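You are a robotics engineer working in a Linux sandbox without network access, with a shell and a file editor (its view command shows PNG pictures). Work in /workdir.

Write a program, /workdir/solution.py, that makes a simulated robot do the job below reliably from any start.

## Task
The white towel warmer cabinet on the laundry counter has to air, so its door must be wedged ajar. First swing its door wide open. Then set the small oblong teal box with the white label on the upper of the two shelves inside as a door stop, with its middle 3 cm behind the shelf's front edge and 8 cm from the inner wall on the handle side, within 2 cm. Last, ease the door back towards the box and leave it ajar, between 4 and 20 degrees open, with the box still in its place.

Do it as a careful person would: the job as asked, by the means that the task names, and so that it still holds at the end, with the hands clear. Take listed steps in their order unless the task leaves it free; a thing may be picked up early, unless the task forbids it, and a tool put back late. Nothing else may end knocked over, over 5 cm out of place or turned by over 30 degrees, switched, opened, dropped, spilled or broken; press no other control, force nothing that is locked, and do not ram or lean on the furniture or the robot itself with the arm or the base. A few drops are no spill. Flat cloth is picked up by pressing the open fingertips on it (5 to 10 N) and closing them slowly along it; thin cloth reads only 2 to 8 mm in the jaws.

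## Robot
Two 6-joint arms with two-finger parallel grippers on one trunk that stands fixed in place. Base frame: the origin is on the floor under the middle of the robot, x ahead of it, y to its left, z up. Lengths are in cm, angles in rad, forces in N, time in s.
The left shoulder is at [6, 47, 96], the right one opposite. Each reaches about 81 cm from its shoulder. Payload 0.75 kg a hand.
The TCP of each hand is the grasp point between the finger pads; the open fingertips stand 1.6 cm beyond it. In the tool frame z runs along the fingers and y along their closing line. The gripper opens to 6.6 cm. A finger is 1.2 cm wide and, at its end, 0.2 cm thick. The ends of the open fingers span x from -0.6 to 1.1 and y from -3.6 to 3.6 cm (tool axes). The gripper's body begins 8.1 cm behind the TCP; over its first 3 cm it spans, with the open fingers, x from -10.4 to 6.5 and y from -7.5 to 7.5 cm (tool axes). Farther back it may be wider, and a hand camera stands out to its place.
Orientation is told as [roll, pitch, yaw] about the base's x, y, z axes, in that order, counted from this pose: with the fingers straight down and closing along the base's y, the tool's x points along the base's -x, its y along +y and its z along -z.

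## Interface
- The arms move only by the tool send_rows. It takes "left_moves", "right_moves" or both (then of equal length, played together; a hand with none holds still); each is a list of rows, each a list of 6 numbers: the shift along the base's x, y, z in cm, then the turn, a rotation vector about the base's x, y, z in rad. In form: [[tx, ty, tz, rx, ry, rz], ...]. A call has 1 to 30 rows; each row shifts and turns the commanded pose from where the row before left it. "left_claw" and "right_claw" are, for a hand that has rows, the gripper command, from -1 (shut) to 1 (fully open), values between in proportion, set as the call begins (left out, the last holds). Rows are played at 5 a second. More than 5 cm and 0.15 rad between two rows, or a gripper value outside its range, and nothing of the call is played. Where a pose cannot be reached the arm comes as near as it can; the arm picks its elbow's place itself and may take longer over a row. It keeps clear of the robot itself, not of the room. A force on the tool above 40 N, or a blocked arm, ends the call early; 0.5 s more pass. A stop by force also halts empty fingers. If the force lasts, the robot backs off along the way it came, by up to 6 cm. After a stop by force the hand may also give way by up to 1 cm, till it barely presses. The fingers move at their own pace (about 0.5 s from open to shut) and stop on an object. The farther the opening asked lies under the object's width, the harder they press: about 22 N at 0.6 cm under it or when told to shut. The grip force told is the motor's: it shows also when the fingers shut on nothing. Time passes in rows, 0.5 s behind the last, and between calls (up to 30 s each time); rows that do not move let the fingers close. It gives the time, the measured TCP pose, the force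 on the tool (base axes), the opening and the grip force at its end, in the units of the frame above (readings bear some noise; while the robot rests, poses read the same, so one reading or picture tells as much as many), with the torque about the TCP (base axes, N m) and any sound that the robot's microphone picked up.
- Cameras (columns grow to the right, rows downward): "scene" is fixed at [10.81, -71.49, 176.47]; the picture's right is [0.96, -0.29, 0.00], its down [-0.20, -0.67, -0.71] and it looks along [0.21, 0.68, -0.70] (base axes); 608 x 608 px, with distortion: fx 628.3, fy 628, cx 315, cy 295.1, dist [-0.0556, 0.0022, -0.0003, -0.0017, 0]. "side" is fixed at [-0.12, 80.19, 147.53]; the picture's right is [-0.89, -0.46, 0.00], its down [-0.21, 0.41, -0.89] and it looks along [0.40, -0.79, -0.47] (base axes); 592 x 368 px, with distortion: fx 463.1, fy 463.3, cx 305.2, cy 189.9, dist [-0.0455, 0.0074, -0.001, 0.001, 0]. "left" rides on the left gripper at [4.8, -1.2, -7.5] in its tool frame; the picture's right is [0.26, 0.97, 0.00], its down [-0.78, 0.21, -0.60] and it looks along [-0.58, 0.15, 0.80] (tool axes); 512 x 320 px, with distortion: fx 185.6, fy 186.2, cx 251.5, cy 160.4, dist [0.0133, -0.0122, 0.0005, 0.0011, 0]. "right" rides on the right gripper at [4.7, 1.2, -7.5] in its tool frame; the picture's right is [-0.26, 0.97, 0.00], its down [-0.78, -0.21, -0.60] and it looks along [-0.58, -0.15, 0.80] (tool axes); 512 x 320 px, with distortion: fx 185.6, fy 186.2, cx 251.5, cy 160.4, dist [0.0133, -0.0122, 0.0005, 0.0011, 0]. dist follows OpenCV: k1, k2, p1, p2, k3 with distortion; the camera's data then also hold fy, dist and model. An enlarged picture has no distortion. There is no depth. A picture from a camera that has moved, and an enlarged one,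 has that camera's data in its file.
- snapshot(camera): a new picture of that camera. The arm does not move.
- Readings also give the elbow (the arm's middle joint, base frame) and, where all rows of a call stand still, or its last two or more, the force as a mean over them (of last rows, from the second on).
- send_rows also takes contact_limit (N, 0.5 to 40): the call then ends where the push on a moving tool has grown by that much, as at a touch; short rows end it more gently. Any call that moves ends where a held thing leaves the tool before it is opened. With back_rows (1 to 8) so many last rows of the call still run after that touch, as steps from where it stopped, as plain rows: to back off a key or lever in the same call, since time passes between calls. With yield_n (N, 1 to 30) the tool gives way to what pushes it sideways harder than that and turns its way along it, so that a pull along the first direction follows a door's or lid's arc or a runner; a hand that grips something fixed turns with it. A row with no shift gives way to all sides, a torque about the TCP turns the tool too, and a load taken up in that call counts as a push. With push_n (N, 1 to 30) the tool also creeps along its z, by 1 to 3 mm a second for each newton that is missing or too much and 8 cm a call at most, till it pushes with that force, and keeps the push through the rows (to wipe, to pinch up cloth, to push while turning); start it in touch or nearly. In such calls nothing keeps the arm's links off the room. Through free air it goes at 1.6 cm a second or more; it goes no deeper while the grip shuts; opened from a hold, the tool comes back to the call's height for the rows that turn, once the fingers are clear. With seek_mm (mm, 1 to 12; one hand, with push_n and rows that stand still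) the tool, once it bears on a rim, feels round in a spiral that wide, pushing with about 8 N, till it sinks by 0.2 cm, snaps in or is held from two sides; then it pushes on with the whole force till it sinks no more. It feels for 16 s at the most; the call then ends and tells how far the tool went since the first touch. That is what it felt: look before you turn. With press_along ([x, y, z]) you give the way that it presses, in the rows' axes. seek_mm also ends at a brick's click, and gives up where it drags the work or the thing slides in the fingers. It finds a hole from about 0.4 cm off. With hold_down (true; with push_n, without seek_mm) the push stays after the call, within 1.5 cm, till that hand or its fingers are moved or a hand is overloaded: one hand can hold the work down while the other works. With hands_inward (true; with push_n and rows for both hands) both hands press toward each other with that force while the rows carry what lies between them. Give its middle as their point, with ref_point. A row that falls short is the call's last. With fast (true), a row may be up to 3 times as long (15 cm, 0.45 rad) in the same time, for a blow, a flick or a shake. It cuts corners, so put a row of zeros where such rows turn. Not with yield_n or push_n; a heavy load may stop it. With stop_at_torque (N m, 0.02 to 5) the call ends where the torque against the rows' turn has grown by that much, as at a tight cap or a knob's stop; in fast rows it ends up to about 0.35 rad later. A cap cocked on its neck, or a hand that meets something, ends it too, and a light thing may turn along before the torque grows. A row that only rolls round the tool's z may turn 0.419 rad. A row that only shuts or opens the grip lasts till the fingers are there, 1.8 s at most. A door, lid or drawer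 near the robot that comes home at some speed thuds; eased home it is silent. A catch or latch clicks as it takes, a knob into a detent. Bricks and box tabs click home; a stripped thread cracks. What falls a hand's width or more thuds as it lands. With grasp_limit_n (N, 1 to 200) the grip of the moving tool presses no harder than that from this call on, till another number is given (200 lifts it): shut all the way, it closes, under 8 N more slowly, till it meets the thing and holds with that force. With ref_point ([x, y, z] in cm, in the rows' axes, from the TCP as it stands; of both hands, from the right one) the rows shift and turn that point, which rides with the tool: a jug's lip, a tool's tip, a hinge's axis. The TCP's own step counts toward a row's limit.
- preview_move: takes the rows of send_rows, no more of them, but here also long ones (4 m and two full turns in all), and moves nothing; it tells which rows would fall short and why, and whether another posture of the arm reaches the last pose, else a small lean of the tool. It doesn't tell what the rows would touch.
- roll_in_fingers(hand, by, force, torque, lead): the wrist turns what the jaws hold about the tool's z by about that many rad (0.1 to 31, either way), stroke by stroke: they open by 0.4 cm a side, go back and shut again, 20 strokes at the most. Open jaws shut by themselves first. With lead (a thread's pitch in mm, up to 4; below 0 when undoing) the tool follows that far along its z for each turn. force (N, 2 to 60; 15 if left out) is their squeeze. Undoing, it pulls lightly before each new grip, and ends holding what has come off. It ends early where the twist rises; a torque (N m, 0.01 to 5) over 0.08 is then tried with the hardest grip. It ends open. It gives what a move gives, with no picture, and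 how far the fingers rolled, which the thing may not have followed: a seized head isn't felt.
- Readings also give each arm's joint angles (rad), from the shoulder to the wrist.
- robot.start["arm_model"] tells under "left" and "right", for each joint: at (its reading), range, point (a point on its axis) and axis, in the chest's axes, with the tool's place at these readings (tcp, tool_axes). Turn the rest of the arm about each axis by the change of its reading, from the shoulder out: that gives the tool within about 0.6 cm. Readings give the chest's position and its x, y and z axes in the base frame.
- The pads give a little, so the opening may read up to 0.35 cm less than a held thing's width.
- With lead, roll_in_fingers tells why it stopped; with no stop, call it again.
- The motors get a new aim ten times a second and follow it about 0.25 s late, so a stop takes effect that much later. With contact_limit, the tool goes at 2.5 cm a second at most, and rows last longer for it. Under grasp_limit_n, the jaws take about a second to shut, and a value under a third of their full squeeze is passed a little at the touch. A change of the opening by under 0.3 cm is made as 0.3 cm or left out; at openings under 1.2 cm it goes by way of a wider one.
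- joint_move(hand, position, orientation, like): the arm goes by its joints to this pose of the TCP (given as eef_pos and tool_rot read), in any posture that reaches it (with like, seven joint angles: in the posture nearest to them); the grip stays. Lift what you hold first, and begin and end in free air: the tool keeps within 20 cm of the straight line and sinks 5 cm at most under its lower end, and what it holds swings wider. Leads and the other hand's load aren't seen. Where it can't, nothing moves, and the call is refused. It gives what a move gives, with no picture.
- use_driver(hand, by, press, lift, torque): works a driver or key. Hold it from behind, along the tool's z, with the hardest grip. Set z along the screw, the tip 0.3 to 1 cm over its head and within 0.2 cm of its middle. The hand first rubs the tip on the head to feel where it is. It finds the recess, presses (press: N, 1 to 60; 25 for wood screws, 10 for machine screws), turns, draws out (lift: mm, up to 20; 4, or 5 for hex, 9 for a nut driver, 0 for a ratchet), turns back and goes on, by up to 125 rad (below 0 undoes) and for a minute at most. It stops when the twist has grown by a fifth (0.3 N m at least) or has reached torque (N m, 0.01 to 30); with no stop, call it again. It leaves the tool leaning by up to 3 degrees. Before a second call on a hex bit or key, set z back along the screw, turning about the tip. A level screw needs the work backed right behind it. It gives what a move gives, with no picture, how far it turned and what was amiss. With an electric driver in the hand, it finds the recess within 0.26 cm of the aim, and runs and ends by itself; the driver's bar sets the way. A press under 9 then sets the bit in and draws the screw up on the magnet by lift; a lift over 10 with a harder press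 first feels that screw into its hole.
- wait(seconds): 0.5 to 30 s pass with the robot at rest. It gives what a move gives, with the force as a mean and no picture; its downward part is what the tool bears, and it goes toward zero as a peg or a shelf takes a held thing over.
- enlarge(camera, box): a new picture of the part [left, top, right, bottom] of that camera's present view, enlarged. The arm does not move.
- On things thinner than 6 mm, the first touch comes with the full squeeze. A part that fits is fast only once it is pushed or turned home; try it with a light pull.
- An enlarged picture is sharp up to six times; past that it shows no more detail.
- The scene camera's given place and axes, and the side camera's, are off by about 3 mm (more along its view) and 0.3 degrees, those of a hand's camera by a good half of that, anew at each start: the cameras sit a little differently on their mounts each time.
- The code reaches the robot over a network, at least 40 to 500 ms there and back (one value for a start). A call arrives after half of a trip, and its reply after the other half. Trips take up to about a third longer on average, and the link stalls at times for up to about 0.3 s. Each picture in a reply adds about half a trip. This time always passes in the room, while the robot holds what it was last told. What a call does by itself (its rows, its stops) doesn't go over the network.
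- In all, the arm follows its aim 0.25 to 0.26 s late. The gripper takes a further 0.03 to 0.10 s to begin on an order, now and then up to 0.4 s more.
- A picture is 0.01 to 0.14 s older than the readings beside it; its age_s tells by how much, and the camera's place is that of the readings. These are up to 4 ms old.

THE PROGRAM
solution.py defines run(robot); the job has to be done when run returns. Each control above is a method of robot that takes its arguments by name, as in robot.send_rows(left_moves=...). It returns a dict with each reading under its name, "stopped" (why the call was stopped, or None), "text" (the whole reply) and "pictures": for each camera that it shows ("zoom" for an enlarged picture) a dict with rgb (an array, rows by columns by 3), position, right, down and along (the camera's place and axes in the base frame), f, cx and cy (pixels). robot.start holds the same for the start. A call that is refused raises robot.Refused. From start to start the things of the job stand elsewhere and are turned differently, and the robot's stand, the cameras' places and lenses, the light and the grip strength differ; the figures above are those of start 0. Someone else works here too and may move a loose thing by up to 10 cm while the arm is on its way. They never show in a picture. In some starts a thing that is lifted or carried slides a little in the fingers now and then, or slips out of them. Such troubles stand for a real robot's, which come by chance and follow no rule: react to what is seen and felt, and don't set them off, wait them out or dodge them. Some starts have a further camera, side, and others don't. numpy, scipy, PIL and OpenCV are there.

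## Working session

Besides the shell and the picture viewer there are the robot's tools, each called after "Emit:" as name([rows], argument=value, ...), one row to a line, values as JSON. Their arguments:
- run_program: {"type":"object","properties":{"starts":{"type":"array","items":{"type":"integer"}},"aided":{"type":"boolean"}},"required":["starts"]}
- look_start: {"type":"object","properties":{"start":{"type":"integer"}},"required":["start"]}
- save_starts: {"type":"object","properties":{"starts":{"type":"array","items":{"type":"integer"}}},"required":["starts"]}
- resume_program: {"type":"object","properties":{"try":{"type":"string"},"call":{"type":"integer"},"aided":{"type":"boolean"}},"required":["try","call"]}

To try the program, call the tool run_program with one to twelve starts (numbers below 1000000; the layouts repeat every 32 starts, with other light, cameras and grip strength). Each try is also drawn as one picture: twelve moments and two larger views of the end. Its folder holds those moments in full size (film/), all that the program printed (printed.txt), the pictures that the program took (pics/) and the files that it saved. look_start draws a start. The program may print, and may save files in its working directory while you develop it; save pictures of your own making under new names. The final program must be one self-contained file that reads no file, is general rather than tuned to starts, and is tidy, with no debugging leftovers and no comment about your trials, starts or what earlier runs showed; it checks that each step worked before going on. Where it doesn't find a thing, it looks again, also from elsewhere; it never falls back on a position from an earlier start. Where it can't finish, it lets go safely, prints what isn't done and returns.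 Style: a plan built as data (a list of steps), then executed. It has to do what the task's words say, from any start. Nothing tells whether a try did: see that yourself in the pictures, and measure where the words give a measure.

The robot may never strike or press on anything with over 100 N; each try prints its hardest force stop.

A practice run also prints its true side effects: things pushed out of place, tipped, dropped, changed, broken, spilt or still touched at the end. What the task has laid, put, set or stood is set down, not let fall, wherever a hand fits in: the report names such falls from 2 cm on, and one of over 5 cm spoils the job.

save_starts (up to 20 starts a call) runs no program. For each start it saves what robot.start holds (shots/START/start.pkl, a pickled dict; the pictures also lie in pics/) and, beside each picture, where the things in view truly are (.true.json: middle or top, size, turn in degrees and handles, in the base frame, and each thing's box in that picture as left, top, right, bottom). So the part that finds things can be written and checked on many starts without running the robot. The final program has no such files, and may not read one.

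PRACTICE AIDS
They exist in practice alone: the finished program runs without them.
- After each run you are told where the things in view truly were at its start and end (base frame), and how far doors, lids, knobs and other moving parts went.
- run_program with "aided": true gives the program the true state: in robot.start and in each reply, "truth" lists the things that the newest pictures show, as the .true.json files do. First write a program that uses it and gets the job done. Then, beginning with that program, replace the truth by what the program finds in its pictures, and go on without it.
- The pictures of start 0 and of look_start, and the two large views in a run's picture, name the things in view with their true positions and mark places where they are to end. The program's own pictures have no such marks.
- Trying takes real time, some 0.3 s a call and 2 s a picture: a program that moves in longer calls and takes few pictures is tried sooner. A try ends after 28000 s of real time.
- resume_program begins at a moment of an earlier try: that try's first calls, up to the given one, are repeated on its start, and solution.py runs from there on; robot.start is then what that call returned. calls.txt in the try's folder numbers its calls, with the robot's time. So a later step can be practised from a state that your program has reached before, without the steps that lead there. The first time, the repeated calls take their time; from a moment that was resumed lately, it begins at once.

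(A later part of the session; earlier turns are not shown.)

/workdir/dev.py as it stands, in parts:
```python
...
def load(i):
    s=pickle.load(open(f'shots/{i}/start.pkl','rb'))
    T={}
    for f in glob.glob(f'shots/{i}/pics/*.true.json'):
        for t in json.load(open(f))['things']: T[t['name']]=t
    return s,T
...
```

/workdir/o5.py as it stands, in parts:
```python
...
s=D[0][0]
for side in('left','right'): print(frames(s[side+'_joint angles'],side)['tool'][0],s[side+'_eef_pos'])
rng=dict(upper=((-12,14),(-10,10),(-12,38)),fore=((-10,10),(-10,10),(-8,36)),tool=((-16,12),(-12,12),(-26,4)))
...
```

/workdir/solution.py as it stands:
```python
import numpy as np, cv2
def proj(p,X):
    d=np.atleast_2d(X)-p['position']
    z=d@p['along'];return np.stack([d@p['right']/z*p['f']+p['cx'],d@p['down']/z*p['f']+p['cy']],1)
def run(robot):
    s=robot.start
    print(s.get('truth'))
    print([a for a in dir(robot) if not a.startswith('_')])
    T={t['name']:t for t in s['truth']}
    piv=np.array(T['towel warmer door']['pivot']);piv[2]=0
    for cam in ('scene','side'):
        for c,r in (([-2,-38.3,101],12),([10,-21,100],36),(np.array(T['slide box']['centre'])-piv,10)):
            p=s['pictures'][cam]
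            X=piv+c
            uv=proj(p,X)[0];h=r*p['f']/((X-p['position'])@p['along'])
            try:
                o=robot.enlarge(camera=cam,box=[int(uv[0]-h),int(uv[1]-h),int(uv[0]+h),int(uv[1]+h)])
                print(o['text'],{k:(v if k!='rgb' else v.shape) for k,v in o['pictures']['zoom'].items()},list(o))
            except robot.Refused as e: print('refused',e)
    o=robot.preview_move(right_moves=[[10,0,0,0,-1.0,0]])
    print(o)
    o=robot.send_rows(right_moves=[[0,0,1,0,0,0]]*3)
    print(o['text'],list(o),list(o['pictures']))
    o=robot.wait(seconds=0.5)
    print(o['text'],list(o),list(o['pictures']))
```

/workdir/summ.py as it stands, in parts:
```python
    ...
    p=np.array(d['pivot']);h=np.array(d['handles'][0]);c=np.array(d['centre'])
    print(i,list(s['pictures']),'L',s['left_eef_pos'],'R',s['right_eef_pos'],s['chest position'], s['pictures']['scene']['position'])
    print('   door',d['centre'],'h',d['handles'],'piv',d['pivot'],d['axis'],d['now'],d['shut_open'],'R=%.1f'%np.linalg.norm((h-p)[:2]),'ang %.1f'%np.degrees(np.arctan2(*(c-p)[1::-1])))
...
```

View /workdir/v/a.png

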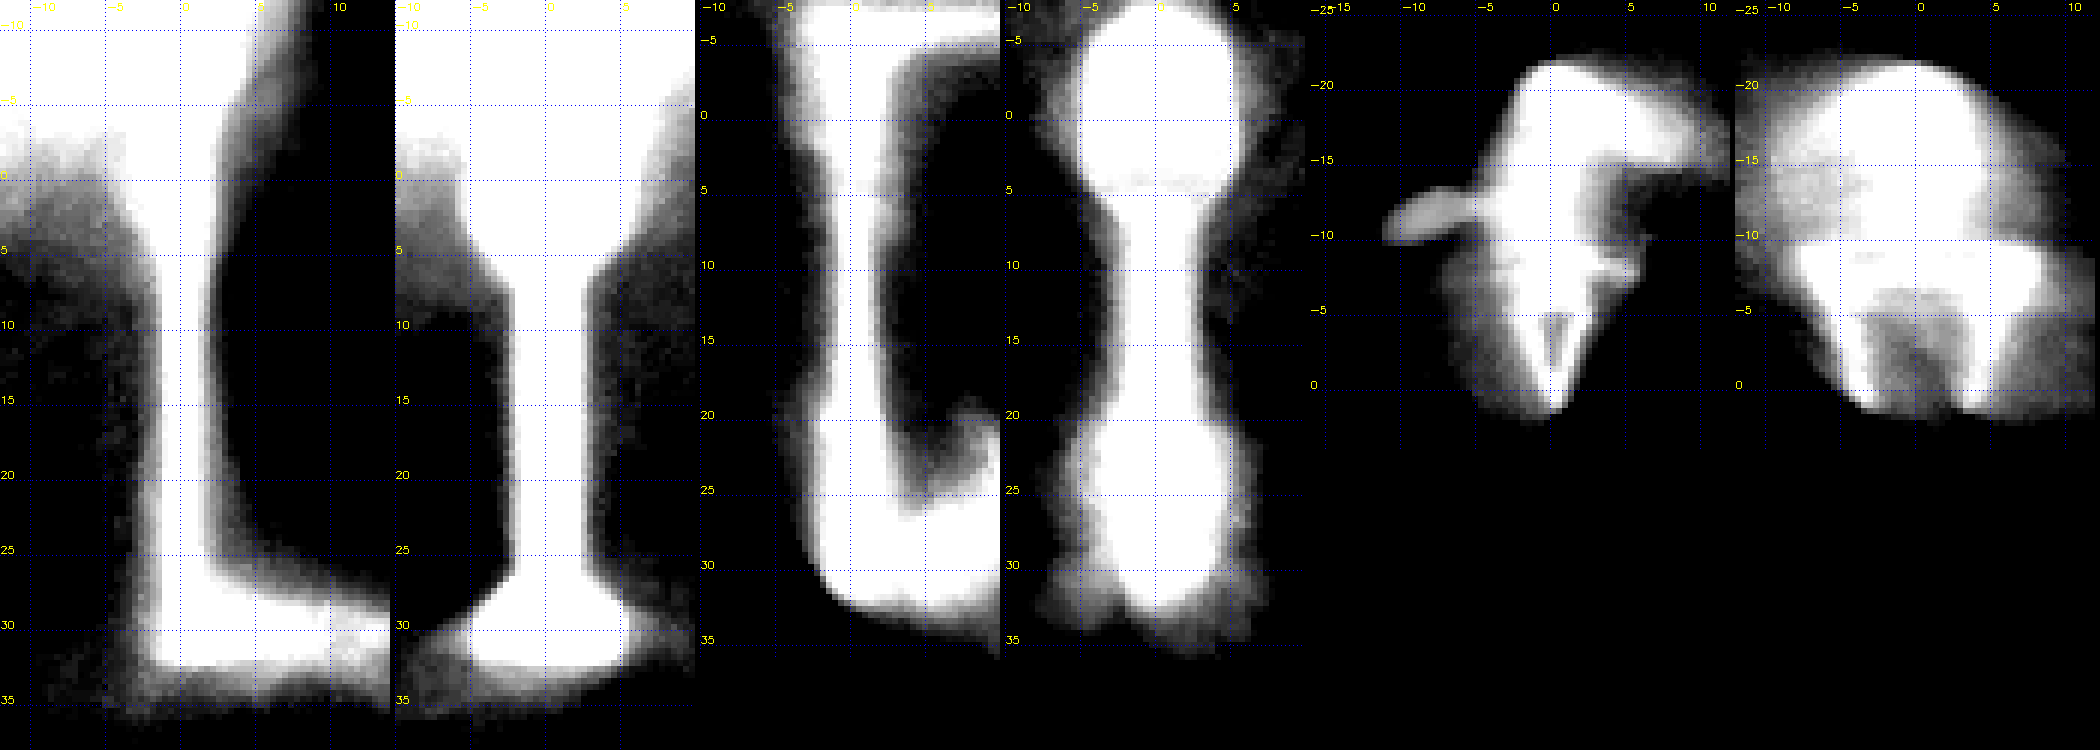

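```bash
mkdir -p /workdir/src && cd /workdir && cat > src/a_head.py <<'E'
"""Wedges the towel warmer's door ajar with the teal box.

Lengths are in cm and angles in rad. The cabinet's frame has its origin on the floor under
the door's hinge, x into the cabinet, y towards the hinge side and z up.
"""
import itertools
from dataclasses import dataclass

import cv2
import numpy as np
from scipy.optimize import least_squares
from scipy.spatial.transform import Rotation

DEG = np.pi / 180
HANDS = ("left", "right")

# The cabinet's shape and what stands round it, as (low corner, high corner) in its frame.
DOOR = ((0.0, -41.8, 87.0), (2.8, 0.0, 115.0))
BODY = ((3.0, -41.8, 83.0), (30.0, 0.0, 115.0))
HANDLE = np.array([-4.0, -38.3, 101.0])
COUNTER_Z = 81.0
COUNTER = ((-23.5, -200.0, 0.0), (35.0, 4.3, COUNTER_Z))
WALLS = (((-31.5, 7.7, 0.0), (200.0, 25.0, 250.0)),
         ((34.5, -200.0, 0.0), (200.0, 25.0, 250.0)),
         ((-200.0, 7.7, 0.0), (-105.0, 25.0, 250.0)),
         ((-5.0, 25.0, 0.0), (200.0, 150.0, 250.0)),
         ((0.0, -200.0, 150.0), (35.0, 7.7, 250.0)))
BOX_SIZE = np.array([11.0, 5.6, 5.5])


class Failed(Exception):
    """A step could not be done."""


E
cat > src/b_geom.py <<'E'
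# ---------------------------------------------------------------- geometry

def rot(axis, angle):
    """Rotation matrices about the axis 0, 1 or 2, for one angle or an array of them."""
    angle = np.asarray(angle, float)
    i, j = (axis + 1) % 3, (axis + 2) % 3
    m = np.zeros(angle.shape + (3, 3))
    m[..., axis, axis] = 1
    m[..., i, i] = m[..., j, j] = np.cos(angle)
    m[..., j, i] = np.sin(angle)
    m[..., i, j] = -np.sin(angle)
    return m


def pose(place=(0, 0, 0), turn=np.eye(3)):
    """4 x 4 poses from places and rotation matrices."""
    place, turn = np.asarray(place, float), np.asarray(turn, float)
    m = np.zeros(np.broadcast_shapes(place.shape[:-1], turn.shape[:-2]) + (4, 4))
    m[..., :3, :3], m[..., :3, 3], m[..., 3, 3] = turn, place, 1
    return m


def apply(frame, points):
    return np.asarray(points, float) @ np.swapaxes(frame[..., :3, :3], -1, -2) + (
        frame[..., None, :3, 3] if frame.ndim > 2 else frame[:3, 3])


def inv(frame):
    return np.linalg.inv(frame)


def shifted(frame, shift):
    """The pose moved along the base's axes."""
    return pose(shift) @ frame


def rotvec(turn):
    return Rotation.from_matrix(turn).as_rotvec()


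def turn_by(vector):
    return Rotation.from_rotvec(vector).as_matrix()


def yaw_of(frame):
    return np.arctan2(frame[..., 1, 0], frame[..., 0, 0])


def wrap(angle):
    return (angle + np.pi) % (2 * np.pi) - np.pi


def aim(heading, dip, roll=0.0):
    """Tool axes with the fingers pointing along a heading and dipping below the level."""
    return rot(2, heading) @ rot(1, np.pi / 2 + np.asarray(dip)) @ rot(2, roll)


def between(a, b, share):
    turn = turn_by(share * rotvec(b[:3, :3] @ a[:3, :3].T)) @ a[:3, :3]
    return pose(a[:3, 3] + share * (b[:3, 3] - a[:3, 3]), turn)


def line(a, b, count=8):
    return np.array([between(a, b, s) for s in np.linspace(0, 1, count)])


def door_frame(cabinet, angle):
    return cabinet @ pose(turn=rot(2, -np.asarray(angle)))


def box_distance(points, frame, corners):
    """Signed distance of points from a block that is given by two corners in a frame."""
    low, high = np.asarray(corners, float)
    d = np.abs(apply(inv(frame), points) - (low + high) / 2) - (high - low) / 2
    return np.linalg.norm(np.maximum(d, 0), axis=-1) + np.minimum(d.max(-1), 0)


E
cat > src/c_arm.py <<'E'
# ---------------------------------------------------------------- the arms' model

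UPPER_ARM = np.array([6.0, 0.0, 30.0])
FOREARM, HAND_LENGTH, JAW_OPEN = 30.0, 20.0, 6.6
JOINT_LOW = np.array([-2.9, -1.65, 0.42, -2.85, 0.2, -2.85])
JOINT_HIGH = np.array([2.9, 1.15, 2.95, 2.85, 2.1, 2.85])
ROBOT_BLOCKS = (((-25.0, -66.0, 0.0), (22.0, 66.0, 84.0)), ((-24.0, -9.0, 0.0), (0.0, 9.0, 200.0)))

# Balls (x, y, z, radius) that cover the upper arm, the forearm and the hand.
UPPER_BALLS = [(0, y, 3, 3.2) for y in (-2.7, 2.7)] + [(0, 0, z, 3) for z in range(8, 27, 3)] + [
    (x, y, 30, 3) for x in (0.5, 6) for y in (-3, 3)]
FORE_BALLS = [(0, y, 3, 3) for y in (-2.5, 2.5)] + [(0, 0, z, 3) for z in (8, 11, 14, 18)] + [
    (0, y, z, 3) for z in (22, 26, 30) for y in (-2, 2)]
PALM_BALLS = [(-1, 0, -16, 4), (-1, 0, -12, 4), (-6, 0, -12, 2.2), (-8.6, -1, -11.3, 2.5),
              (-8.6, 1, -11.3, 2.5), (4.8, -1, -8, 1.9), (4.8, 1, -8, 1.9)] + [
    (-0.3, y, -9.5, 2.6) for y in (-5.6, -2.8, 0, 2.8, 5.6)]
FINGER_BALLS = [(-0.9, 1.9, -5.8, 1.9), (0.9, 1.9, -5.8, 1.9), (0, 1.4, -3.3, 1.5),
                (0.1, 1.0, -1.6, 1.1), (0.2, 0.6, -0.2, 0.8), (0.25, 0.15, 1.15, 0.5)]
FINGERS = slice(-2 * len(FINGER_BALLS), None)


class Arm:
    """Kinematics of one arm. Both arms' joints count in the right arm's senses."""

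    def __init__(self, hand, start):
        model = start["arm_model"][hand]
        self.hand = hand
        self.shoulder = np.add(model["point"][1], start["chest position"])
        sense = np.sign(model["axis"][0][2])
        self.senses = np.array([sense, 1, 1, sense, 1, sense])

    def joints(self, reading):
        return np.delete(reading[self.hand + "_joint angles"], 2) * self.senses

    def links(self, q):
        """Poses of the upper arm, the forearm and the tool."""
        q = np.moveaxis(np.asarray(q), -1, 0)
        upper = pose(self.shoulder, rot(2, q[0]) @ rot(1, q[1]))
        fore = upper @ pose(UPPER_ARM, rot(1, q[2]))
        wrist = fore @ pose((0, 0, FOREARM), rot(2, q[3]) @ rot(1, q[4]) @ rot(2, q[5]))
        return upper, fore, wrist @ pose((0, 0, HAND_LENGTH))

    def solve(self, tool):
        """Joint angles for tool poses, and their room to the limits (below 0: out of reach)."""
        w = tool[..., :3, 3] - HAND_LENGTH * tool[..., :3, 2] - self.shoulder
        out, span = np.hypot(w[..., 0], w[..., 1]), np.linalg.norm(w, axis=-1)
        length, lean = np.linalg.norm(UPPER_ARM), np.arctan2(UPPER_ARM[0], UPPER_ARM[2])
        bend = np.arccos(np.clip((span ** 2 - length ** 2 - FOREARM ** 2) / (2 * length * FOREARM), -1, 1))
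        waist = np.arctan2(w[..., 1], w[..., 0])
        lift = np.arctan2(out, w[..., 2]) - lean - np.arctan2(
            FOREARM * np.sin(bend), length + FOREARM * np.cos(bend))
        m = np.swapaxes(rot(2, waist) @ rot(1, lift + bend + lean), -1, -2) @ tool[..., :3, :3]
        q = np.stack([waist, lift, bend + lean, np.arctan2(m[..., 1, 2], m[..., 0, 2]),
                      np.arccos(np.clip(m[..., 2, 2], -1, 1)), np.arctan2(m[..., 2, 1], -m[..., 2, 0])], -1)
        return q, self.room(q)

    def room(self, q):
        wrist = apply(self.links(q)[1], [(0, 0, FOREARM)]).reshape(np.shape(q)[:-1] + (3,)) - self.shoulder
        out = wrist[..., 0] * np.cos(q[..., 0]) + wrist[..., 1] * np.sin(q[..., 0])
        return np.minimum(np.minimum(q - JOINT_LOW, JOINT_HIGH - q).min(-1), (out - 4) / 20)

    def balls(self, q, opening):
        """Middles and radii of the balls that cover the arm, for an array of postures."""
        fingers = [(x, s * (y + opening / 2), z, r) for s in (-1, 1) for x, y, z, r in FINGER_BALLS]
        parts = [np.array(p, float) for p in (UPPER_BALLS, FORE_BALLS, PALM_BALLS + fingers)]
        middles = [apply(f, p[:, :3]) for f, p in zip(self.links(np.atleast_2d(q)), parts)]
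        return np.concatenate(middles, 1), np.concatenate([p[:, 3] for p in parts])

    def gaps(self, q, opening, blocks):
        """Each ball's distance from the blocks and from the robot itself."""
        middles, radii = self.balls(q, opening)
        gap = np.min([box_distance(middles, *block) for block in blocks], 0) - radii
        hand = slice(len(UPPER_BALLS) + len(FORE_BALLS), None)
        upper = self.links(np.atleast_2d(q))[0]
        own = np.minimum(box_distance(middles[:, hand], upper, ((-2, -3, 0), (2, 3, 30))),
                         box_distance(middles[:, hand], pose(self.shoulder), ((-7, -7, -15), (7, 7, 4))))
        gap[:, hand] = np.minimum(gap[:, hand], own - radii[hand])
        return gap


def find_route(start, goal, slack, rng):
    """Joint postures from start to goal along which slack(postures) stays at 0 or more."""
    weight = np.array([1.0, 1.0, 0.8, 0.35, 0.45, 0.25])

    def span(a, b):
        return np.linalg.norm((b - a) * weight, axis=-1)

    def walk(a, b):
        return np.linspace(a, b, int(span(a, b) / 0.025) + 2)

    def free(a, b):
        return slack(walk(a, b)).min() >= 0

    def grow(tree, target, reach):
        nodes, parents = tree
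        near = int(np.argmin(span(np.array(nodes), target)))
        share = min(1.0, reach / max(span(nodes[near], target), 1e-9))
        steps = walk(nodes[near], nodes[near] + share * (target - nodes[near]))
        blocked = np.flatnonzero(slack(steps) < 0)
        last = blocked[0] - 1 if len(blocked) else len(steps) - 1
        if last > 0:
            nodes.append(steps[last])
            parents.append(near)
        return last > 0, share == 1.0 and not len(blocked)

    def branch(tree):
        nodes, parents = tree
        index, chain = len(nodes) - 1, []
        while index >= 0:
            chain.append(nodes[index])
            index = parents[index]
        return chain

    if free(start, goal):
        return np.array([start, goal])
    trees = ([start], [-1]), ([goal], [-1])
    for turn in range(4000):
        own, other = trees[turn % 2], trees[1 - turn % 2]
        target = rng.uniform(JOINT_LOW, JOINT_HIGH)
        if turn % 8 < 6:
            centre = start + rng.uniform() * (goal - start)
            target = np.clip(centre + rng.normal(0, 0.6, 6), JOINT_LOW, JOINT_HIGH)
        if grow(own, target, 0.5)[0] and grow(other, own[0][-1], np.inf)[1]:
            break
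    else:
        return None
    route = np.array(branch(trees[0])[::-1] + branch(trees[1])[1:])
    for _ in range(150):
        along = np.r_[0, np.cumsum(span(route[:-1], route[1:]))]
        cut = np.sort(rng.uniform(-0.1, 1.1, 2).clip(0, 1)) * along[-1]
        a, b = np.array([np.interp(cut, along, joint) for joint in route.T]).T
        if ((along > cut[0]) & (along < cut[1])).any() and free(a, b):
            route = np.vstack([route[along < cut[0]], a, b, route[along > cut[1]]])
    return route


E
cat > src/x_exp.py <<'E'
class Rig:
    def __init__(self, robot):
        self.robot=robot; self.now=robot.start
        self.arms={h:Arm(h,robot.start) for h in HANDS}
        self.rng=np.random.default_rng(0)
        self.angle=0.0
    def tool(self,h):
        r=self.now[h+'_tool_rot']
        return pose(self.now[h+'_eef_pos'],rot(2,r[2])@rot(1,r[1])@rot(0,r[0])@rot(1,np.pi))
    def q(self,h): return self.arms[h].joints(self.now)
    def blocks(self,door=True):
        b=[(self.cab,c) for c in (BODY,COUNTER)+WALLS]+[(np.eye(4),c) for c in ROBOT_BLOCKS]
        if door:
            f=door_frame(self.cab,self.angle)
            b+=[(f,DOOR),(f,((-4.6,-39,95),(0,-37.6,107)))]
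        return b
    def follow(self,h,poses,step=3.0,turn=0.1,opening=None,**kw):
        rows=[];cur=self.tool(h)
        poses=[cur]+list(poses)
        cost=[max(np.linalg.norm(b[:3,3]-a[:3,3])/step,np.linalg.norm(rotvec(b[:3,:3]@a[:3,:3].T))/turn,1e-6) for a,b in zip(poses,poses[1:])]
        al=np.r_[0,np.cumsum(cost)];n=int(np.ceil(al[-1]))
        for s in np.linspace(0,al[-1],n+1)[1:]:
            i=min(np.searchsorted(al,s,'right')-1,len(cost)-1)
            nx=between(poses[i],poses[i+1],(s-al[i])/cost[i])
            rows.append([float(x) for x in np.r_[nx[:3,3]-cur[:3,3],rotvec(nx[:3,:3]@cur[:3,:3].T)]]);cur=nx
        if opening is not None: kw[h+'_claw']=float(np.clip(2*opening/JAW_OPEN-1,-1,1))
        for k in range(0,len(rows),30):
            self.now=self.robot.send_rows(**{h+'_moves':rows[k:k+30]},**kw)
            if self.now['stopped']: print('STOPPED',self.now['stopped']);break
        t=self.tool(h)
        print('t=%.1f'%self.now['time_s'],h,len(rows),'err',np.round(t[:3,3]-poses[-1][:3,3],2),np.round(rotvec(t[:3,:3]@poses[-1][:3,:3].T)/DEG,1),'F',self.now[h+'_wrist_force'],'w',self.now[h+'_grip_width'],self.now[h+'_gripper_force'],'q',np.round(self.q(h),2),[(k,v) for k,v in self.now.items() if 'sound' in k or 'heard' in k])
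    def grip(self,h,opening,**kw):
        self.now=self.robot.send_rows(**{h+'_moves':[[0]*6]*2,h+'_claw':float(np.clip(2*opening/JAW_OPEN-1,-1,1))},**kw)
        print('grip',self.now[h+'_grip_width'],self.now[h+'_gripper_force'])
    def travel(self,h,goal,margin=3.0):
        arm=self.arms[h];q1,room=arm.solve(goal);q0=self.q(h);op=self.now[h+'_grip_width'];bl=self.blocks()
        g=arm.gaps(np.array([q0,q1]),op,bl);need=np.minimum(margin,g.min(0)-0.3)
        r0=min(0,arm.room(q0),room)-0.01
        print('travel room %.2f'%room,'gaps',g.min(1).round(1))
        route=find_route(q0,q1,lambda q:np.minimum((arm.gaps(q,op,bl)-need).min(1),arm.room(q)-r0),self.rng)
        qs=np.vstack([np.linspace(a,b,int(np.abs(b-a).max()/0.03)+2)[1:] for a,b in zip(route,route[1:])])
        self.follow(h,arm.links(qs)[2])
    def look(self,*cams):
        for c in cams:
            o=self.robot.snapshot(camera=c)
        for t in o.get('truth',[]):
            if 'door' in t['name']: print('   true angle',t['now'],t['centre']);self.angle=t['now']*DEG
            if 'box' in t['name']: print('   true box',t['centre'],t['yaw'],t['tilt'])

def run(robot):
    g=Rig(robot)
    T={t['name']:t for t in robot.start['truth']}
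    piv=np.array(T['towel warmer door']['pivot']);piv[2]=0
    g.cab=pose(piv)
    h='right'
    gp=pose(HANDLE+[0.3,0,0],aim(35*DEG,25*DEG))
    G=g.cab@gp
    pre=G@pose((0,0,-8))
    g.grip(h,4.5)
    g.travel(h,pre); g.look(h,'scene')
    g.follow(h,[pre]);g.follow(h,[pre]); g.look(h)
    g.follow(h,[G],step=1.0);g.follow(h,[G],step=1.0); g.look(h,'scene')
    g.grip(h,0); g.look(h)
    for a0,a1 in((0,1),(1,2),(2,4),(4,8),(8,20),(20,50)):
        g.follow(h,door_frame(g.cab,np.linspace(a0,a1,8)[1:]*DEG)@gp,step=1.0); g.look('scene')
        if a1==4: print(g.now['text'])
    g.look(h)
    g.grip(h,4.5);g.look('scene')
    g.follow(h,[g.tool(h)@pose((0,0,-7))],step=1.5);g.look(h,'scene')
    robot.wait(seconds=5);g.look('scene')
    g.grip(h,0)
    def push(a,off): 
        P=apply(door_frame(g.cab,a*DEG),[2.8+off,-36,101]);return pose(P,aim(85*DEG,20*DEG))
    g.travel(h,push(50,7));g.look(h,'scene')
    g.follow(h,[push(50,1.5)]+[push(a,1.5) for a in range(52,71,2)],step=1.5);g.look('scene')
    robot.wait(seconds=3);g.look('scene')
    g.follow(h,[push(a,1.5) for a in range(72,91,2)],step=0.7);g.look('scene')
    robot.wait(seconds=3);g.look('scene')
    g.follow(h,[push(90,8)],opening=6.6)
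    g.travel(h,g.cab@pose((-22,-33,98),aim(10*DEG,30*DEG)));g.look(h,'scene','side')
    g.travel(h,g.cab@pose((-8,-33,107),aim(0*DEG,25*DEG)));g.look(h,'scene','side')
    g.travel(h,g.cab@pose((-15,-55,115),aim(0*DEG,60*DEG)))
    for c in('scene','side'):
        p=robot.start['pictures'][c];X=piv+[3,-25,101];d=X-p['position'];z=d@p['along']
        u=d@p['right']/z*p['f']+p['cx'];v=d@p['down']/z*p['f']+p['cy'];r=24*p['f']/z;H,W=p['rgb'].shape[:2]
        robot.enlarge(camera=c,box=[int(max(u-r,0)),int(max(v-r,0)),int(min(u+r,W)),int(min(v+r,H))])
E
cat src/a_head.py src/b_geom.py src/c_arm.py src/x_exp.py > solution.py; python3 - <<'E'
import sys;sys.path.insert(0,'/workdir')
from solution import *
from dev import load
s,T=load(0)
for h in HANDS:
    a=Arm(h,s);q=a.joints(s);print(q,a.links(q)[2].round(2),a.solve(a.links(q)[2]))
print(aim(0,np.pi/2).round(2),aim(0,0).round(2))
E
```

```text
[-0.855 -0.017  1.237 -0.     1.932 -0.853] [[-1.000e+00  0.000e+00 -1.000e-02  2.797e+01]
 [ 0.000e+00  1.000e+00  1.000e-02  2.177e+01]
 [ 1.000e-02  1.000e-02 -1.000e+00  1.164e+02]
 [ 0.000e+00  0.000e+00  0.000e+00  1.000e+00]] (array([-8.55000000e-01, -1.70000000e-02,  1.23700000e+00,  1.04616849e-18,
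        1.93200000e+00, -8.53000000e-01]), np.float64(0.16800000000000015))
[ 0.    -0.337  1.583  0.002  1.901  0.002] [[-1.0000e+00  0.0000e+00 -1.0000e-02  3.0090e+01]
 [ 0.0000e+00  1.0000e+00  0.0000e+00 -4.6950e+01]
 [ 1.0000e-02  0.0000e+00 -1.0000e+00  1.1586e+02]
 [ 0.0000e+00  0.0000e+00  0.0000e+00  1.0000e+00]] (array([ 0.   , -0.337,  1.583,  0.002,  1.901,  0.002]), np.float64(0.19899999999999984))
[[-1.  0.  0.]
 [ 0.  1.  0.]
 [-0.  0. -1.]] [[ 0.  0.  1.]
 [ 0.  1.  0.]
 [-1.  0.  0.]]
```

Emit:
run_program(starts=[26], aided=true)

```text
start 26: the program ran to its end; ended at 70 s after 58 calls; force stops 0; side effects: none; picture: runs/004_start26/film.png
truly, at the start (base frame, cm): towel warmer door middle [61.3, -1.1, 100.9], turned to 0.0 degrees (shut 0.0, open 110.0); slide box middle [43.2, -25.0, 83.7], turned -90.0 degrees; towel warmer switch middle [61.4, -16.0, 84.4], turned to -7.0 degrees (shut -7.0, open 7.0)
truly, at the end (base frame, cm): towel warmer door middle [57.5, -1.0, 100.9], turned to 10.4 degrees (shut 0.0, open 110.0); slide box middle [43.2, -25.0, 83.7], turned -90.0 degrees; top towel warmer shelf top [75.8, -1.0, 100.8], turned -90.0 degrees; wrapped soap middle [58.7, -47.0, 82.4], turned -180.0 degrees; towel warmer switch middle [61.4, -16.0, 84.4], turned to -7.0 degrees (shut -7.0, open 7.0)
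truly, parts that move: towel warmer door turns from 0 (shut) to 110 (open) degrees: 0 at the start, 0 to 11.2 on the way, 10.4 at the end; towel warmer switch turns from -7 (shut) to 7 (open) degrees: -7 at the start, -7 to -7 on the way, -7 at the end; cleaning top drawer slides from 0 (shut) to 360 (open) mm: 0 at the start, 0 to 0 on the way, 0 at the end
22.4 right 12 err [10.57 -4.08  0.17] [ 0.2 -0.1 15.7] F [5.7, -14.0, 7.1] w 0.86 32.4 q [ 0.52  0.18  1.91  3.02  0.09 -3.03] []
   true angle 5.1 [59.4, -1.1, 100.9]
   true box [43.2, -25.0, 83.7] -90.0 0
t=24.6 right 32 err [ 25.44 -16.98   0.18] [ 2.   0.1 45. ] F [7.1, -22.4, 7.0] w 0.86 32.0 q [ 0.53  0.18  1.92  3.06  0.09 -3.03] []
   true angle 5.6 [59.3, -1.1, 100.9]
   true box [43.2, -25.0, 83.7] -90.0 0
   true angle 5.6 [59.3, -1.1, 100.9]
   true box [43.2, -25.0, 83.7] -90.0 0
grip 4.48 0.8
   true angle 10.1 [57.6, -1.0, 100.9]
   true box [43.2, -25.0, 83.7] -90.0 0
t=28.6 right 5 err [ 0.2   0.54 -1.23] [-1.9  0.1  1. ] F [12.5, 9.0, -2.7] w 4.48 0.2 q [ 0.61 -0.03  2.1   2.99  0.05 -2.98] []
   true angle 11.2 [57.2, -1.0, 100.9]
   true box [43.2, -25.0, 83.7] -90.0 0
   true angle 11.2 [57.2, -1.0, 100.9]
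   true box [43.2, -25.0, 83.7] -90.0 0
grip 0.0 25.4
travel room 0.69 gaps [0.5 2.5]
t=39.4 right 10 err [-0.44 -0.24  1.26] [ 1.5  0.3 -0.2] F [-12.9, -5.2, 0.1] w 0.0 25.3 q [ 0.51  0.13  2.02  1.6   0.9  -2.05] []
   true angle 11.2 [57.2, -1.0, 100.9]
   true box [43.2, -25.0, 83.7] -90.0 0
t=43.3 right 13 err [ 0.3  -0.22 -0.21] [-0.3 -0.2  0.2] F [-5.6, -12.6, 2.1] w 0.0 24.8 q [ 1.    0.22  1.93  1.92  0.48 -2.15] []
   true angle 11.2 [57.2, -1.0, 100.9]
   true box [43.2, -25.0, 83.7] -90.0 0
   true angle 11.2 [57.2, -1.0, 100.9]
   true box [43.2, -25.0, 83.7] -90.0 0
t=52.2 right 19 err [ 0.08  0.03 -0.19] [-0.   0.   0.1] F [-4.5, -16.1, 2.7] w 0.0 25.2 q [ 1.21  0.49  1.5   1.76  0.26 -1.86] []
   true angle 11.2 [57.2, -1.0, 100.9]
   true box [43.2, -25.0, 83.7] -90.0 0
   true angle 11.2 [57.2, -1.0, 100.9]
   true box [43.2, -25.0, 83.7] -90.0 0
t=57.9 right 3 err [ 0.07  0.64 -1.59] [-1.6  0.4 -0.2] F [5.3, 16.3, -4.9] w 6.56 0.0 q [ 1.17  0.35  1.77  2.02  0.32 -2.15] []
travel room 0.59 gaps [11.6  8. ]
t=63.2 right 23 err [-0.34 -0.05  0.82] [-1.9 -1.1  0.5] F [5.6, 10.5, -4.2] w 6.56 0.1 q [ 1.14  0.11  2.05 -1.39  0.82  1.88] []
   true angle 11.2 [57.2, -1.0, 100.9]
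   true box [43.2, -25.0, 83.7] -90.0 0
travel room 0.65 gaps [ 8.3 -0.9]
t=66.2 right 6 err [-0.01 -0.33  0.88] [ 1.1 -1.   0. ] F [-11.3, -13.5, -2.6] w 6.56 0.2 q [ 0.88  0.28  1.52 -1.22  0.84  1.54] []
   true angle 11.1 [57.3, -1.0, 100.9]
   true box [43.2, -25.0, 83.7] -90.0 0
travel room 0.82 gaps [-0.7 11.4]
t=69.8 right 9 err [ 0.72  0.48 -1.01] [-0.9  1.4 -0.6] F [1.8, 0.9, -8.7] w 6.56 0.1 q [ 0.4  -0.1   1.5  -0.21  1.29  0.41] []
```

```bash
cd /workdir && grep -v "true box\|^left_\|^chest" runs/004_start26/printed.txt | head -50 | cut -c1-260
```

```text
grip 4.51 0.1
travel room -0.05 gaps [11.8  5.2]
t=7.1 right 25 err [ 0.05  0.15 -1.13] [-0.1  1.5  1.3] F [12.8, 6.6, -4.2] w 4.51 0.1 q [ 0.43  0.01  2.04  1.62  0.18 -1.7 ] []
   true angle 0.0 [61.3, -1.1, 100.9]
t=8.6 right 1 err [ 0.1  -0.37 -0.06] [-0.1  0.3 -0.3] F [13.9, 4.9, -2.8] w 4.51 0.1 q [ 0.44 -0.01  2.04  1.62  0.15 -1.7 ] []
t=9.5 right 1 err [-0.02  0.05  0.1 ] [ 0.1 -0.3 -0.4] F [12.8, 3.1, -2.0] w 4.51 0.0 q [ 0.45 -0.01  2.04  1.71  0.14 -1.78] []
   true angle 0.0 [61.3, -1.1, 100.9]
t=12.3 right 9 err [-0.46 -0.3   0.73] [ 0.3 -1.  -0. ] F [-10.5, -7.8, 3.3] w 4.51 0.0 q [ 0.47  0.23  1.83  2.05  0.14 -2.12] []
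t=13.2 right 1 err [-0.03 -0.01  0.17] [-0.1 -0.  -0. ] F [-10.6, -8.0, 2.7] w 4.51 0.1 q [ 0.48  0.25  1.81  1.92  0.13 -1.98] []
   true angle 0.0 [61.3, -1.1, 100.9]
grip 0.83 31.7
   true angle 0.3 [61.2, -1.1, 100.9]
t=16.7 right 2 err [ 1.13 -0.96  0.15] [ 0.  -0.1 -1.1] F [12.6, -6.4, 0.2] w 0.86 32.3 q [ 0.46  0.25  1.81  2.03  0.11 -2.08] []
   true angle 0.7 [61.1, -1.1, 100.9]
t=18.3 right 3 err [ 0.36 -0.8   0.14] [-0.2  0.1 -0.8] F [6.7, -12.7, -0.4] w 0.86 32.3 q [ 0.49  0.22  1.86  2.32  0.09 -2.36] []
   true angle 2.9 [60.3, -1.2, 100.9]
t=20.0 right 3 err [ 0.49 -0.87  0.17] [-0.2 -0.1 -0.2] F [5.4, -11.2, 4.9] w 0.86 32.2 q [ 0.52  0.18  1.9   2.97  0.08 -2.98] []
   true angle 4.9 [59.5, -1.2, 100.9]
time_s: 20.0
right_eef_pos: [54.03, -19.02, 101.17]
right_tool_rot: [-0.011, -1.134, 0.548]
right_wrist_force: [5.4, -11.2, 4.9]
right_wrist_torque: [-0.41, 0.31, 0.01]
right_grip_width: 0.86
right_gripper_force: 32.2
right_joint angles: [0.522, 0.185, 0.0, 1.901, 2.972, 0.079, -2.985]
right_elbow: [15.9, -41.3, 124.4]
right joints allow a turn about the tool's z of: [6.109, 0.0]
t=21.2 right 4 err [ 3.08 -1.4   0.17] [-0.  -0.1  3.8] F [3.8, -13.3, 5.4] w 0.83 32.0 q [ 0.52  0.18  1.9   2.99  0.08 -3.  ] []
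   true angle 4.9 [59.5, -1.2, 100.9]
t=22.4 right 12 err [10.57 -4.08  0.17] [ 0.2 -0.1 15.7] F [5.7, -14.0, 7.1] w 0.86 32.4 q [ 0.52  0.18  1.91  3.02  0.09 -3.03] []
   true angle 5.1 [59.4, -1.1, 100.9]
t=24.6 right 32 err [ 25.44 -16.98   0.18] [ 2.   0.1 45. ] F [7.1, -22.4, 7.0] w 0.86 32.0 q [ 0.53  0.18  1.92  3.06  0.09 -3.03] []
   true angle 5.6 [59.3, -1.1, 100.9]
   true angle 5.6 [59.3, -1.1, 100.9]
grip 4.48 0.8
   true angle 10.1 [57.6, -1.0, 100.9]
t=28.6 right 5 err [ 0.2   0.54 -1.23] [-1.9  0.1  1. ] F [12.5, 9.0, -2.7] w 4.48 0.2 q [ 0.61 -0.03  2.1   2.99  0.05 -2.98] []
   true angle 11.2 [57.2, -1.0, 100.9]
   true angle 11.2 [57.2, -1.0, 100.9]
grip 0.0 25.4
travel room 0.69 gaps [0.5 2.5]
t=39.4 right 10 err [-0.44 -0.24  1.26] [ 1.5  0.3 -0.2] F [-12.9, -5.2, 0.1] w 0.0 25.3 q [ 0.51  0.13  2.02  1.6   0.9  -2.05] []
   true angle 11.2 [57.2, -1.0, 100.9]
t=43.3 right 13 err [ 0.3  -0.22 -0.21] [-0.3 -0.2  0.2] F [-5.6, -12.6, 2.1] w 0.0 24.8 q [ 1.    0.22  1.93  1.92  0.48 -2.15] []
   true angle 11.2 [57.2, -1.0, 100.9]
   true angle 11.2 [57.2, -1.0, 100.9]
t=52.2 right 19 err [ 0.08  0.03 -0.19] [-0.   0.   0.1] F [-4.5, -16.1, 2.7] w 0.0 25.2 q [ 1.21  0.49  1.5   1.76  0.26 -1.86] []
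   true angle 11.2 [57.2, -1.0, 100.9]
   true angle 11.2 [57.2, -1.0, 100.9]
```

View /workdir/runs/004_start26/film.png

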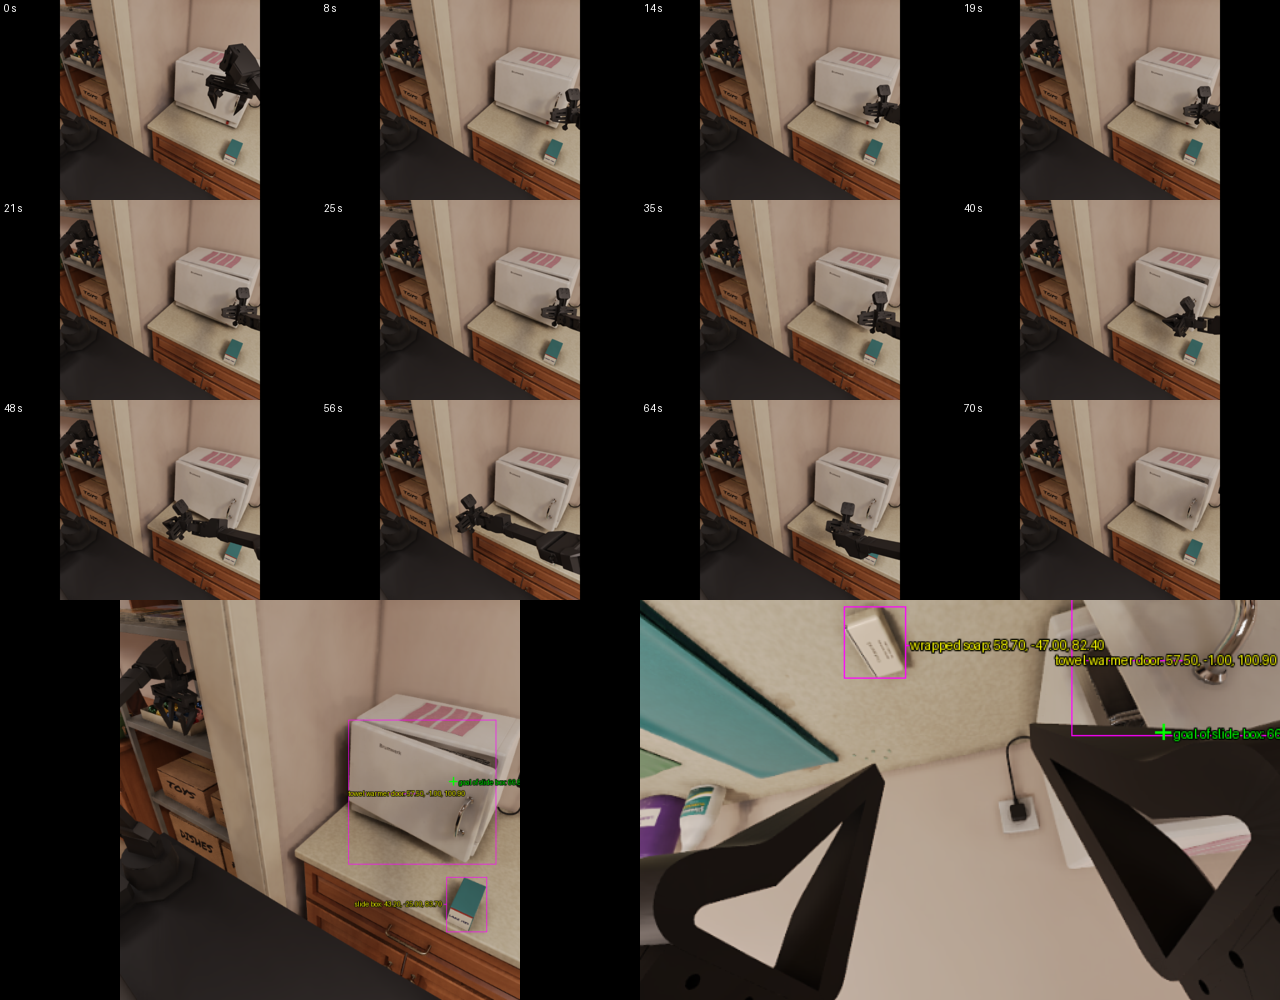

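```bash
cd /workdir && cat > src/d_plan.py <<'E'
# ---------------------------------------------------------------- choosing poses

HANDLE_BLOCK = ((-4.6, -39.0, 95.0), (0.0, -37.6, 107.0))
HANDLE_OPENING = 4.6
LEAD_IN = 7 * DEG
SAFE, GOOD = 1.2, 3.0


def room_blocks(cabinet):
    return [(cabinet, c) for c in (BODY, COUNTER) + WALLS] + [(np.eye(4), c) for c in ROBOT_BLOCKS]


def door_blocks(cabinet, angle):
    return [(door_frame(cabinet, angle), c) for c in (DOOR, HANDLE_BLOCK)]


def rate(arm, tools, opening, blocks, touched=()):
    """Margin of tool poses: the lesser of their clearance and their room in the joints, in cm.

    The fingers may come near the blocks in touched. Also gives the joint angles.
    """
    q, room = arm.solve(tools)
    margin = np.where(room > 0, SAFE + 10 * room, 10 * room)
    reached = room > 0
    if reached.any():
        gap = arm.gaps(q[reached], opening, blocks).min(1)
        middles, radii = arm.balls(q[reached], opening)
        for block in touched:
            gap = np.minimum(gap, (box_distance(middles, *block) - radii)[:, :FINGERS.start].min(1))
        margin[reached] = np.minimum(margin[reached], gap)
    return margin, q


def rate_stages(arm, stages):
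    """Margins [stage, candidate] of moves through stages (tools, opening, blocks, touched)."""
    margins, postures = zip(*(rate(arm, *stage) for stage in stages))
    margins = np.array(margins)
    margins[1:][np.abs(np.diff(postures, axis=0)).max(-1) > 2.0] = -1
    return margins


def options(*values):
    """All combinations of the values, one array for each kind."""
    return np.array(list(itertools.product(*values)), float).T


def handle_grasps():
    """Tool poses on the handle in the door's frame, and a penalty for the slanting ones."""
    heading, dip = options(np.arange(-30, 51, 10) * DEG, np.arange(20, 56, 5) * DEG)
    return pose(HANDLE + (0.2, 0, 0), aim(heading, dip)), np.abs(heading) + np.abs(dip - 30 * DEG)


def plan_pull(arms, cabinet, angles, blocks):
    """For each of the angles the best (margin, hand, grasp) to pull the door there by its handle."""
    grasps, penalty = handle_grasps()
    best = [(-np.inf, None, None)] * len(angles)
    for hand, arm in arms.items():
        near = grasps @ pose((0, 0, -7))
        stages = [(door_frame(cabinet, a) @ grasps, 1.0, blocks, door_blocks(cabinet, a)) for a in angles]
        held = np.minimum.accumulate(rate_stages(arm, stages))
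        away = np.array([rate(arm, door_frame(cabinet, a) @ near, HANDLE_OPENING,
                              blocks + door_blocks(cabinet, a))[0] for a in angles])
        for k, margin in enumerate(np.minimum(held, np.minimum(away, away[0]))):
            n = np.argmax(np.minimum(margin, GOOD) - 0.5 * penalty)
            if margin[n] > best[k][0]:
                best[k] = (margin[n], hand, grasps[n])
    return best


def push_styles():
    """Ways to hold the shut fingers against the door: radius, height, follow, slant, dip, roll."""
    return options((27, 33, 39), (99, 111.5), (0, 0.6), np.arange(-75, 76, 25) * DEG,
                   np.array([15, 35, 55, 75, 90]) * DEG, np.array([-90, 0, 90]) * DEG).T


def push_poses(arm, cabinet, angle, styles, opening_it):
    """Tool poses in which the shut fingers just touch the door's inner or outer face."""
    radius, height, follow, slant, dip, roll = styles.T
    door = door_frame(cabinet, angle)
    side, face = (1, DOOR[1][0]) if opening_it else (-1, DOOR[0][0])
    place = apply(door, np.stack([np.full_like(radius, face), -radius, height], 1))
    bearing = np.arctan2(*(place - arm.shoulder).T[1::-1])
    halfway = apply(door_frame(cabinet, 55 * DEG), HANDLE) - arm.shoulder
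    with_door = np.arctan2(halfway[1], halfway[0]) + 55 * DEG - angle
    turn = aim(bearing + follow * wrap(with_door - bearing) + slant, dip, roll)
    fingers = np.array([(x, s * y, z, r) for s in (-1, 1) for x, y, z, r in FINGER_BALLS])
    tools = pose(place + 6 * side * door[:3, 0], turn)
    for _ in range(4):
        gap = (box_distance(apply(tools, fingers[:, :3]), door, DOOR) - fingers[:, 3]).min(1)
        tools[:, :3, 3] -= side * gap[:, None] * door[:3, 0]
    return tools


def rate_pushes(arm, cabinet, angles, opening_it, blocks):
    """Margins [angle, style] while pushing, and where the hand waits just off the door."""
    styles = push_styles()
    lead = -LEAD_IN if opening_it else LEAD_IN
    stages, off = [], []
    for angle in angles:
        door, handle = door_blocks(cabinet, angle)
        tools = push_poses(arm, cabinet, angle, styles, opening_it)
        stages.append((tools, 0.0, blocks + [handle], [door]))
        tools = push_poses(arm, cabinet, angle + lead, styles, opening_it)
        off.append(rate(arm, tools, 0.0, blocks + [door, handle])[0])
    return rate_stages(arm, stages), np.array(off)


def plan_push(arms, cabinet, start, goal, blocks):
    """The best (margin, hand, style, angle) for a push from start to goal, or for its first part."""
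    angles = np.linspace(start, goal, int(abs(goal - start) / (7 * DEG)) + 2)
    styles = push_styles()
    rated = {hand: rate_pushes(arm, cabinet, angles, goal > start, blocks) for hand, arm in arms.items()}

    def best(first, last):
        found = []
        for hand, (on, off) in rated.items():
            margin = np.minimum(on[first:last + 1].min(0), np.minimum(off[first], off[last]))
            n = np.argmax(np.minimum(margin, GOOD + 1) + 0.2 * on[first:last + 1].mean(0).clip(max=6))
            found.append((margin[n], hand, styles[n], angles[last]))
        return max(found, key=lambda f: f[0])

    last = len(angles) - 1
    whole = best(0, last)
    parts = [(min(best(0, k)[0], best(k, last)[0]), k) for k in range(1, last)]
    if whole[0] >= GOOD - 0.5 or not parts or whole[0] >= max(parts)[0] - 0.5:
        return whole
    return best(0, max(parts)[1])


E
cat > build.sh <<'E'
cd /workdir; cat "$@" > solution.py
E
cat src/a_head.py src/b_geom.py src/c_arm.py src/d_plan.py > lib.py; cat > t1.py <<'E'
from lib import *
from dev import load
import time
np.set_printoptions(precision=1,suppress=True)
for i in (0,8,2,1):
    s,T=load(i);piv=np.array(T['towel warmer door']['pivot']);piv[2]=0;cab=pose(piv)
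    arms={h:Arm(h,s) for h in HANDS};bl=room_blocks(cab)
    print('==',i,piv);t=time.time()
    A=np.arange(0,76,5)*DEG
    for a,(m,h,g) in list(zip(A,plan_pull(arms,cab,A,bl)))[6:]:
        z=g[:3,2];print(' pull to %.0f'%(a/DEG),round(m,1),h,'heading %.0f dip %.0f'%(np.arctan2(z[1],z[0])/DEG,-np.arcsin(z[2])/DEG))
    def show(a,b):
        while abs(a-b)>1e-6:
            m,h,st,e=plan_push(arms,cab,a,b,bl);print(' push %.0f->%.0f'%(a/DEG,e/DEG),round(m,1),h,st[:3],st[3:]/DEG);a=e
    for a in (45,60): show(a*DEG,96*DEG)
    show(96*DEG,11*DEG);print(time.time()-t)
E
python3 t1.py
```

```text
== 0 [59.9 44.8  0. ]
 pull to 30 3.2 left heading 0 dip 30
 pull to 35 3.8 left heading 0 dip 20
 pull to 40 3.8 left heading 10 dip 30
 pull to 45 3.2 left heading 0 dip 45
 pull to 50 3.2 left heading 0 dip 45
 pull to 55 3.2 left heading 0 dip 45
 pull to 60 3.2 left heading 0 dip 45
 pull to 65 3.2 left heading 0 dip 45
 pull to 70 3.2 left heading 0 dip 45
 pull to 75 3.0 left heading 10 dip 45
 push 45->58 4.6 right [ 39.  111.5   0. ] [25. 15. 90.]
 push 58->96 3.4 left [ 39.  111.5   0.6] [ 50.  90. -90.]
 push 60->96 3.4 left [ 39.  111.5   0.6] [ 50.  90. -90.]
 push 96->11 2.3 left [ 39.  111.5   0.6] [ 0. 55.  0.]
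5.095731019973755
== 8 [64.9 44.8  0. ]
 pull to 30 3.4 left heading 0 dip 20
 pull to 35 3.6 left heading 10 dip 25
 pull to 40 3.8 left heading 10 dip 20
 pull to 45 3.0 left heading -10 dip 45
 pull to 50 3.0 left heading -10 dip 45
 pull to 55 3.0 left heading -10 dip 45
 pull to 60 3.0 left heading -10 dip 45
 pull to 65 3.0 left heading -10 dip 45
 pull to 70 2.9 left heading -10 dip 45
 pull to 75 1.7 left heading 0 dip 40
 push 45->51 4.4 right [ 39.  111.5   0. ] [25. 15. 90.]
 push 51->96 3.4 left [ 39.  111.5   0.6] [75. 15.  0.]
 push 60->96 3.8 left [ 39.  111.5   0.6] [75. 15.  0.]
 push 96->11 3.2 left [ 39.  111.5   0.6] [  0.  35. -90.]
5.241319179534912
== 2 [59.9 19.8  0. ]
 pull to 30 4.2 right heading 0 dip 30
 pull to 35 3.3 right heading 0 dip 30
 pull to 40 3.5 right heading 10 dip 30
 pull to 45 3.5 right heading 20 dip 40
 pull to 50 2.9 right heading 30 dip 40
 pull to 55 2.1 right heading 40 dip 45
 pull to 60 1.0 right heading 50 dip 45
 pull to 65 -2.2 left heading 0 dip 30
 pull to 70 -2.2 left heading 0 dip 30
 pull to 75 -2.2 left heading 0 dip 30
 push 45->96 4.0 right [ 33.  111.5   0.6] [50. 15.  0.]
 push 60->96 4.0 right [ 33.  111.5   0.6] [50. 15. 90.]
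 push 96->37 3.5 left [ 39.  111.5   0. ] [25. 15.  0.]
 push 37->11 3.5 right [ 39.  111.5   0. ] [-75.  15.   0.]
5.573527097702026
== 1 [64.9 14.8  0. ]
 pull to 30 4.2 right heading 0 dip 30
 pull to 35 4.2 right heading 0 dip 30
 pull to 40 3.3 right heading 0 dip 30
 pull to 45 3.1 right heading 10 dip 35
 pull to 50 3.4 right heading 20 dip 40
 pull to 55 2.9 right heading 30 dip 40
 pull to 60 2.4 right heading 40 dip 40
 pull to 65 2.2 right heading 50 dip 40
 pull to 70 -2.2 left heading 0 dip 30
 pull to 75 -2.2 left heading 0 dip 30
 push 45->96 3.9 right [ 33.  111.5   0.6] [50. 15.  0.]
 push 60->96 4.0 right [ 33.  111.5   0.6] [50. 15.  0.]
 push 96->37 3.5 left [ 39.  111.5   0. ] [25. 15.  0.]
 push 37->11 3.5 right [ 33.  111.5   0.6] [-75.  35.   0.]
5.077741861343384
```

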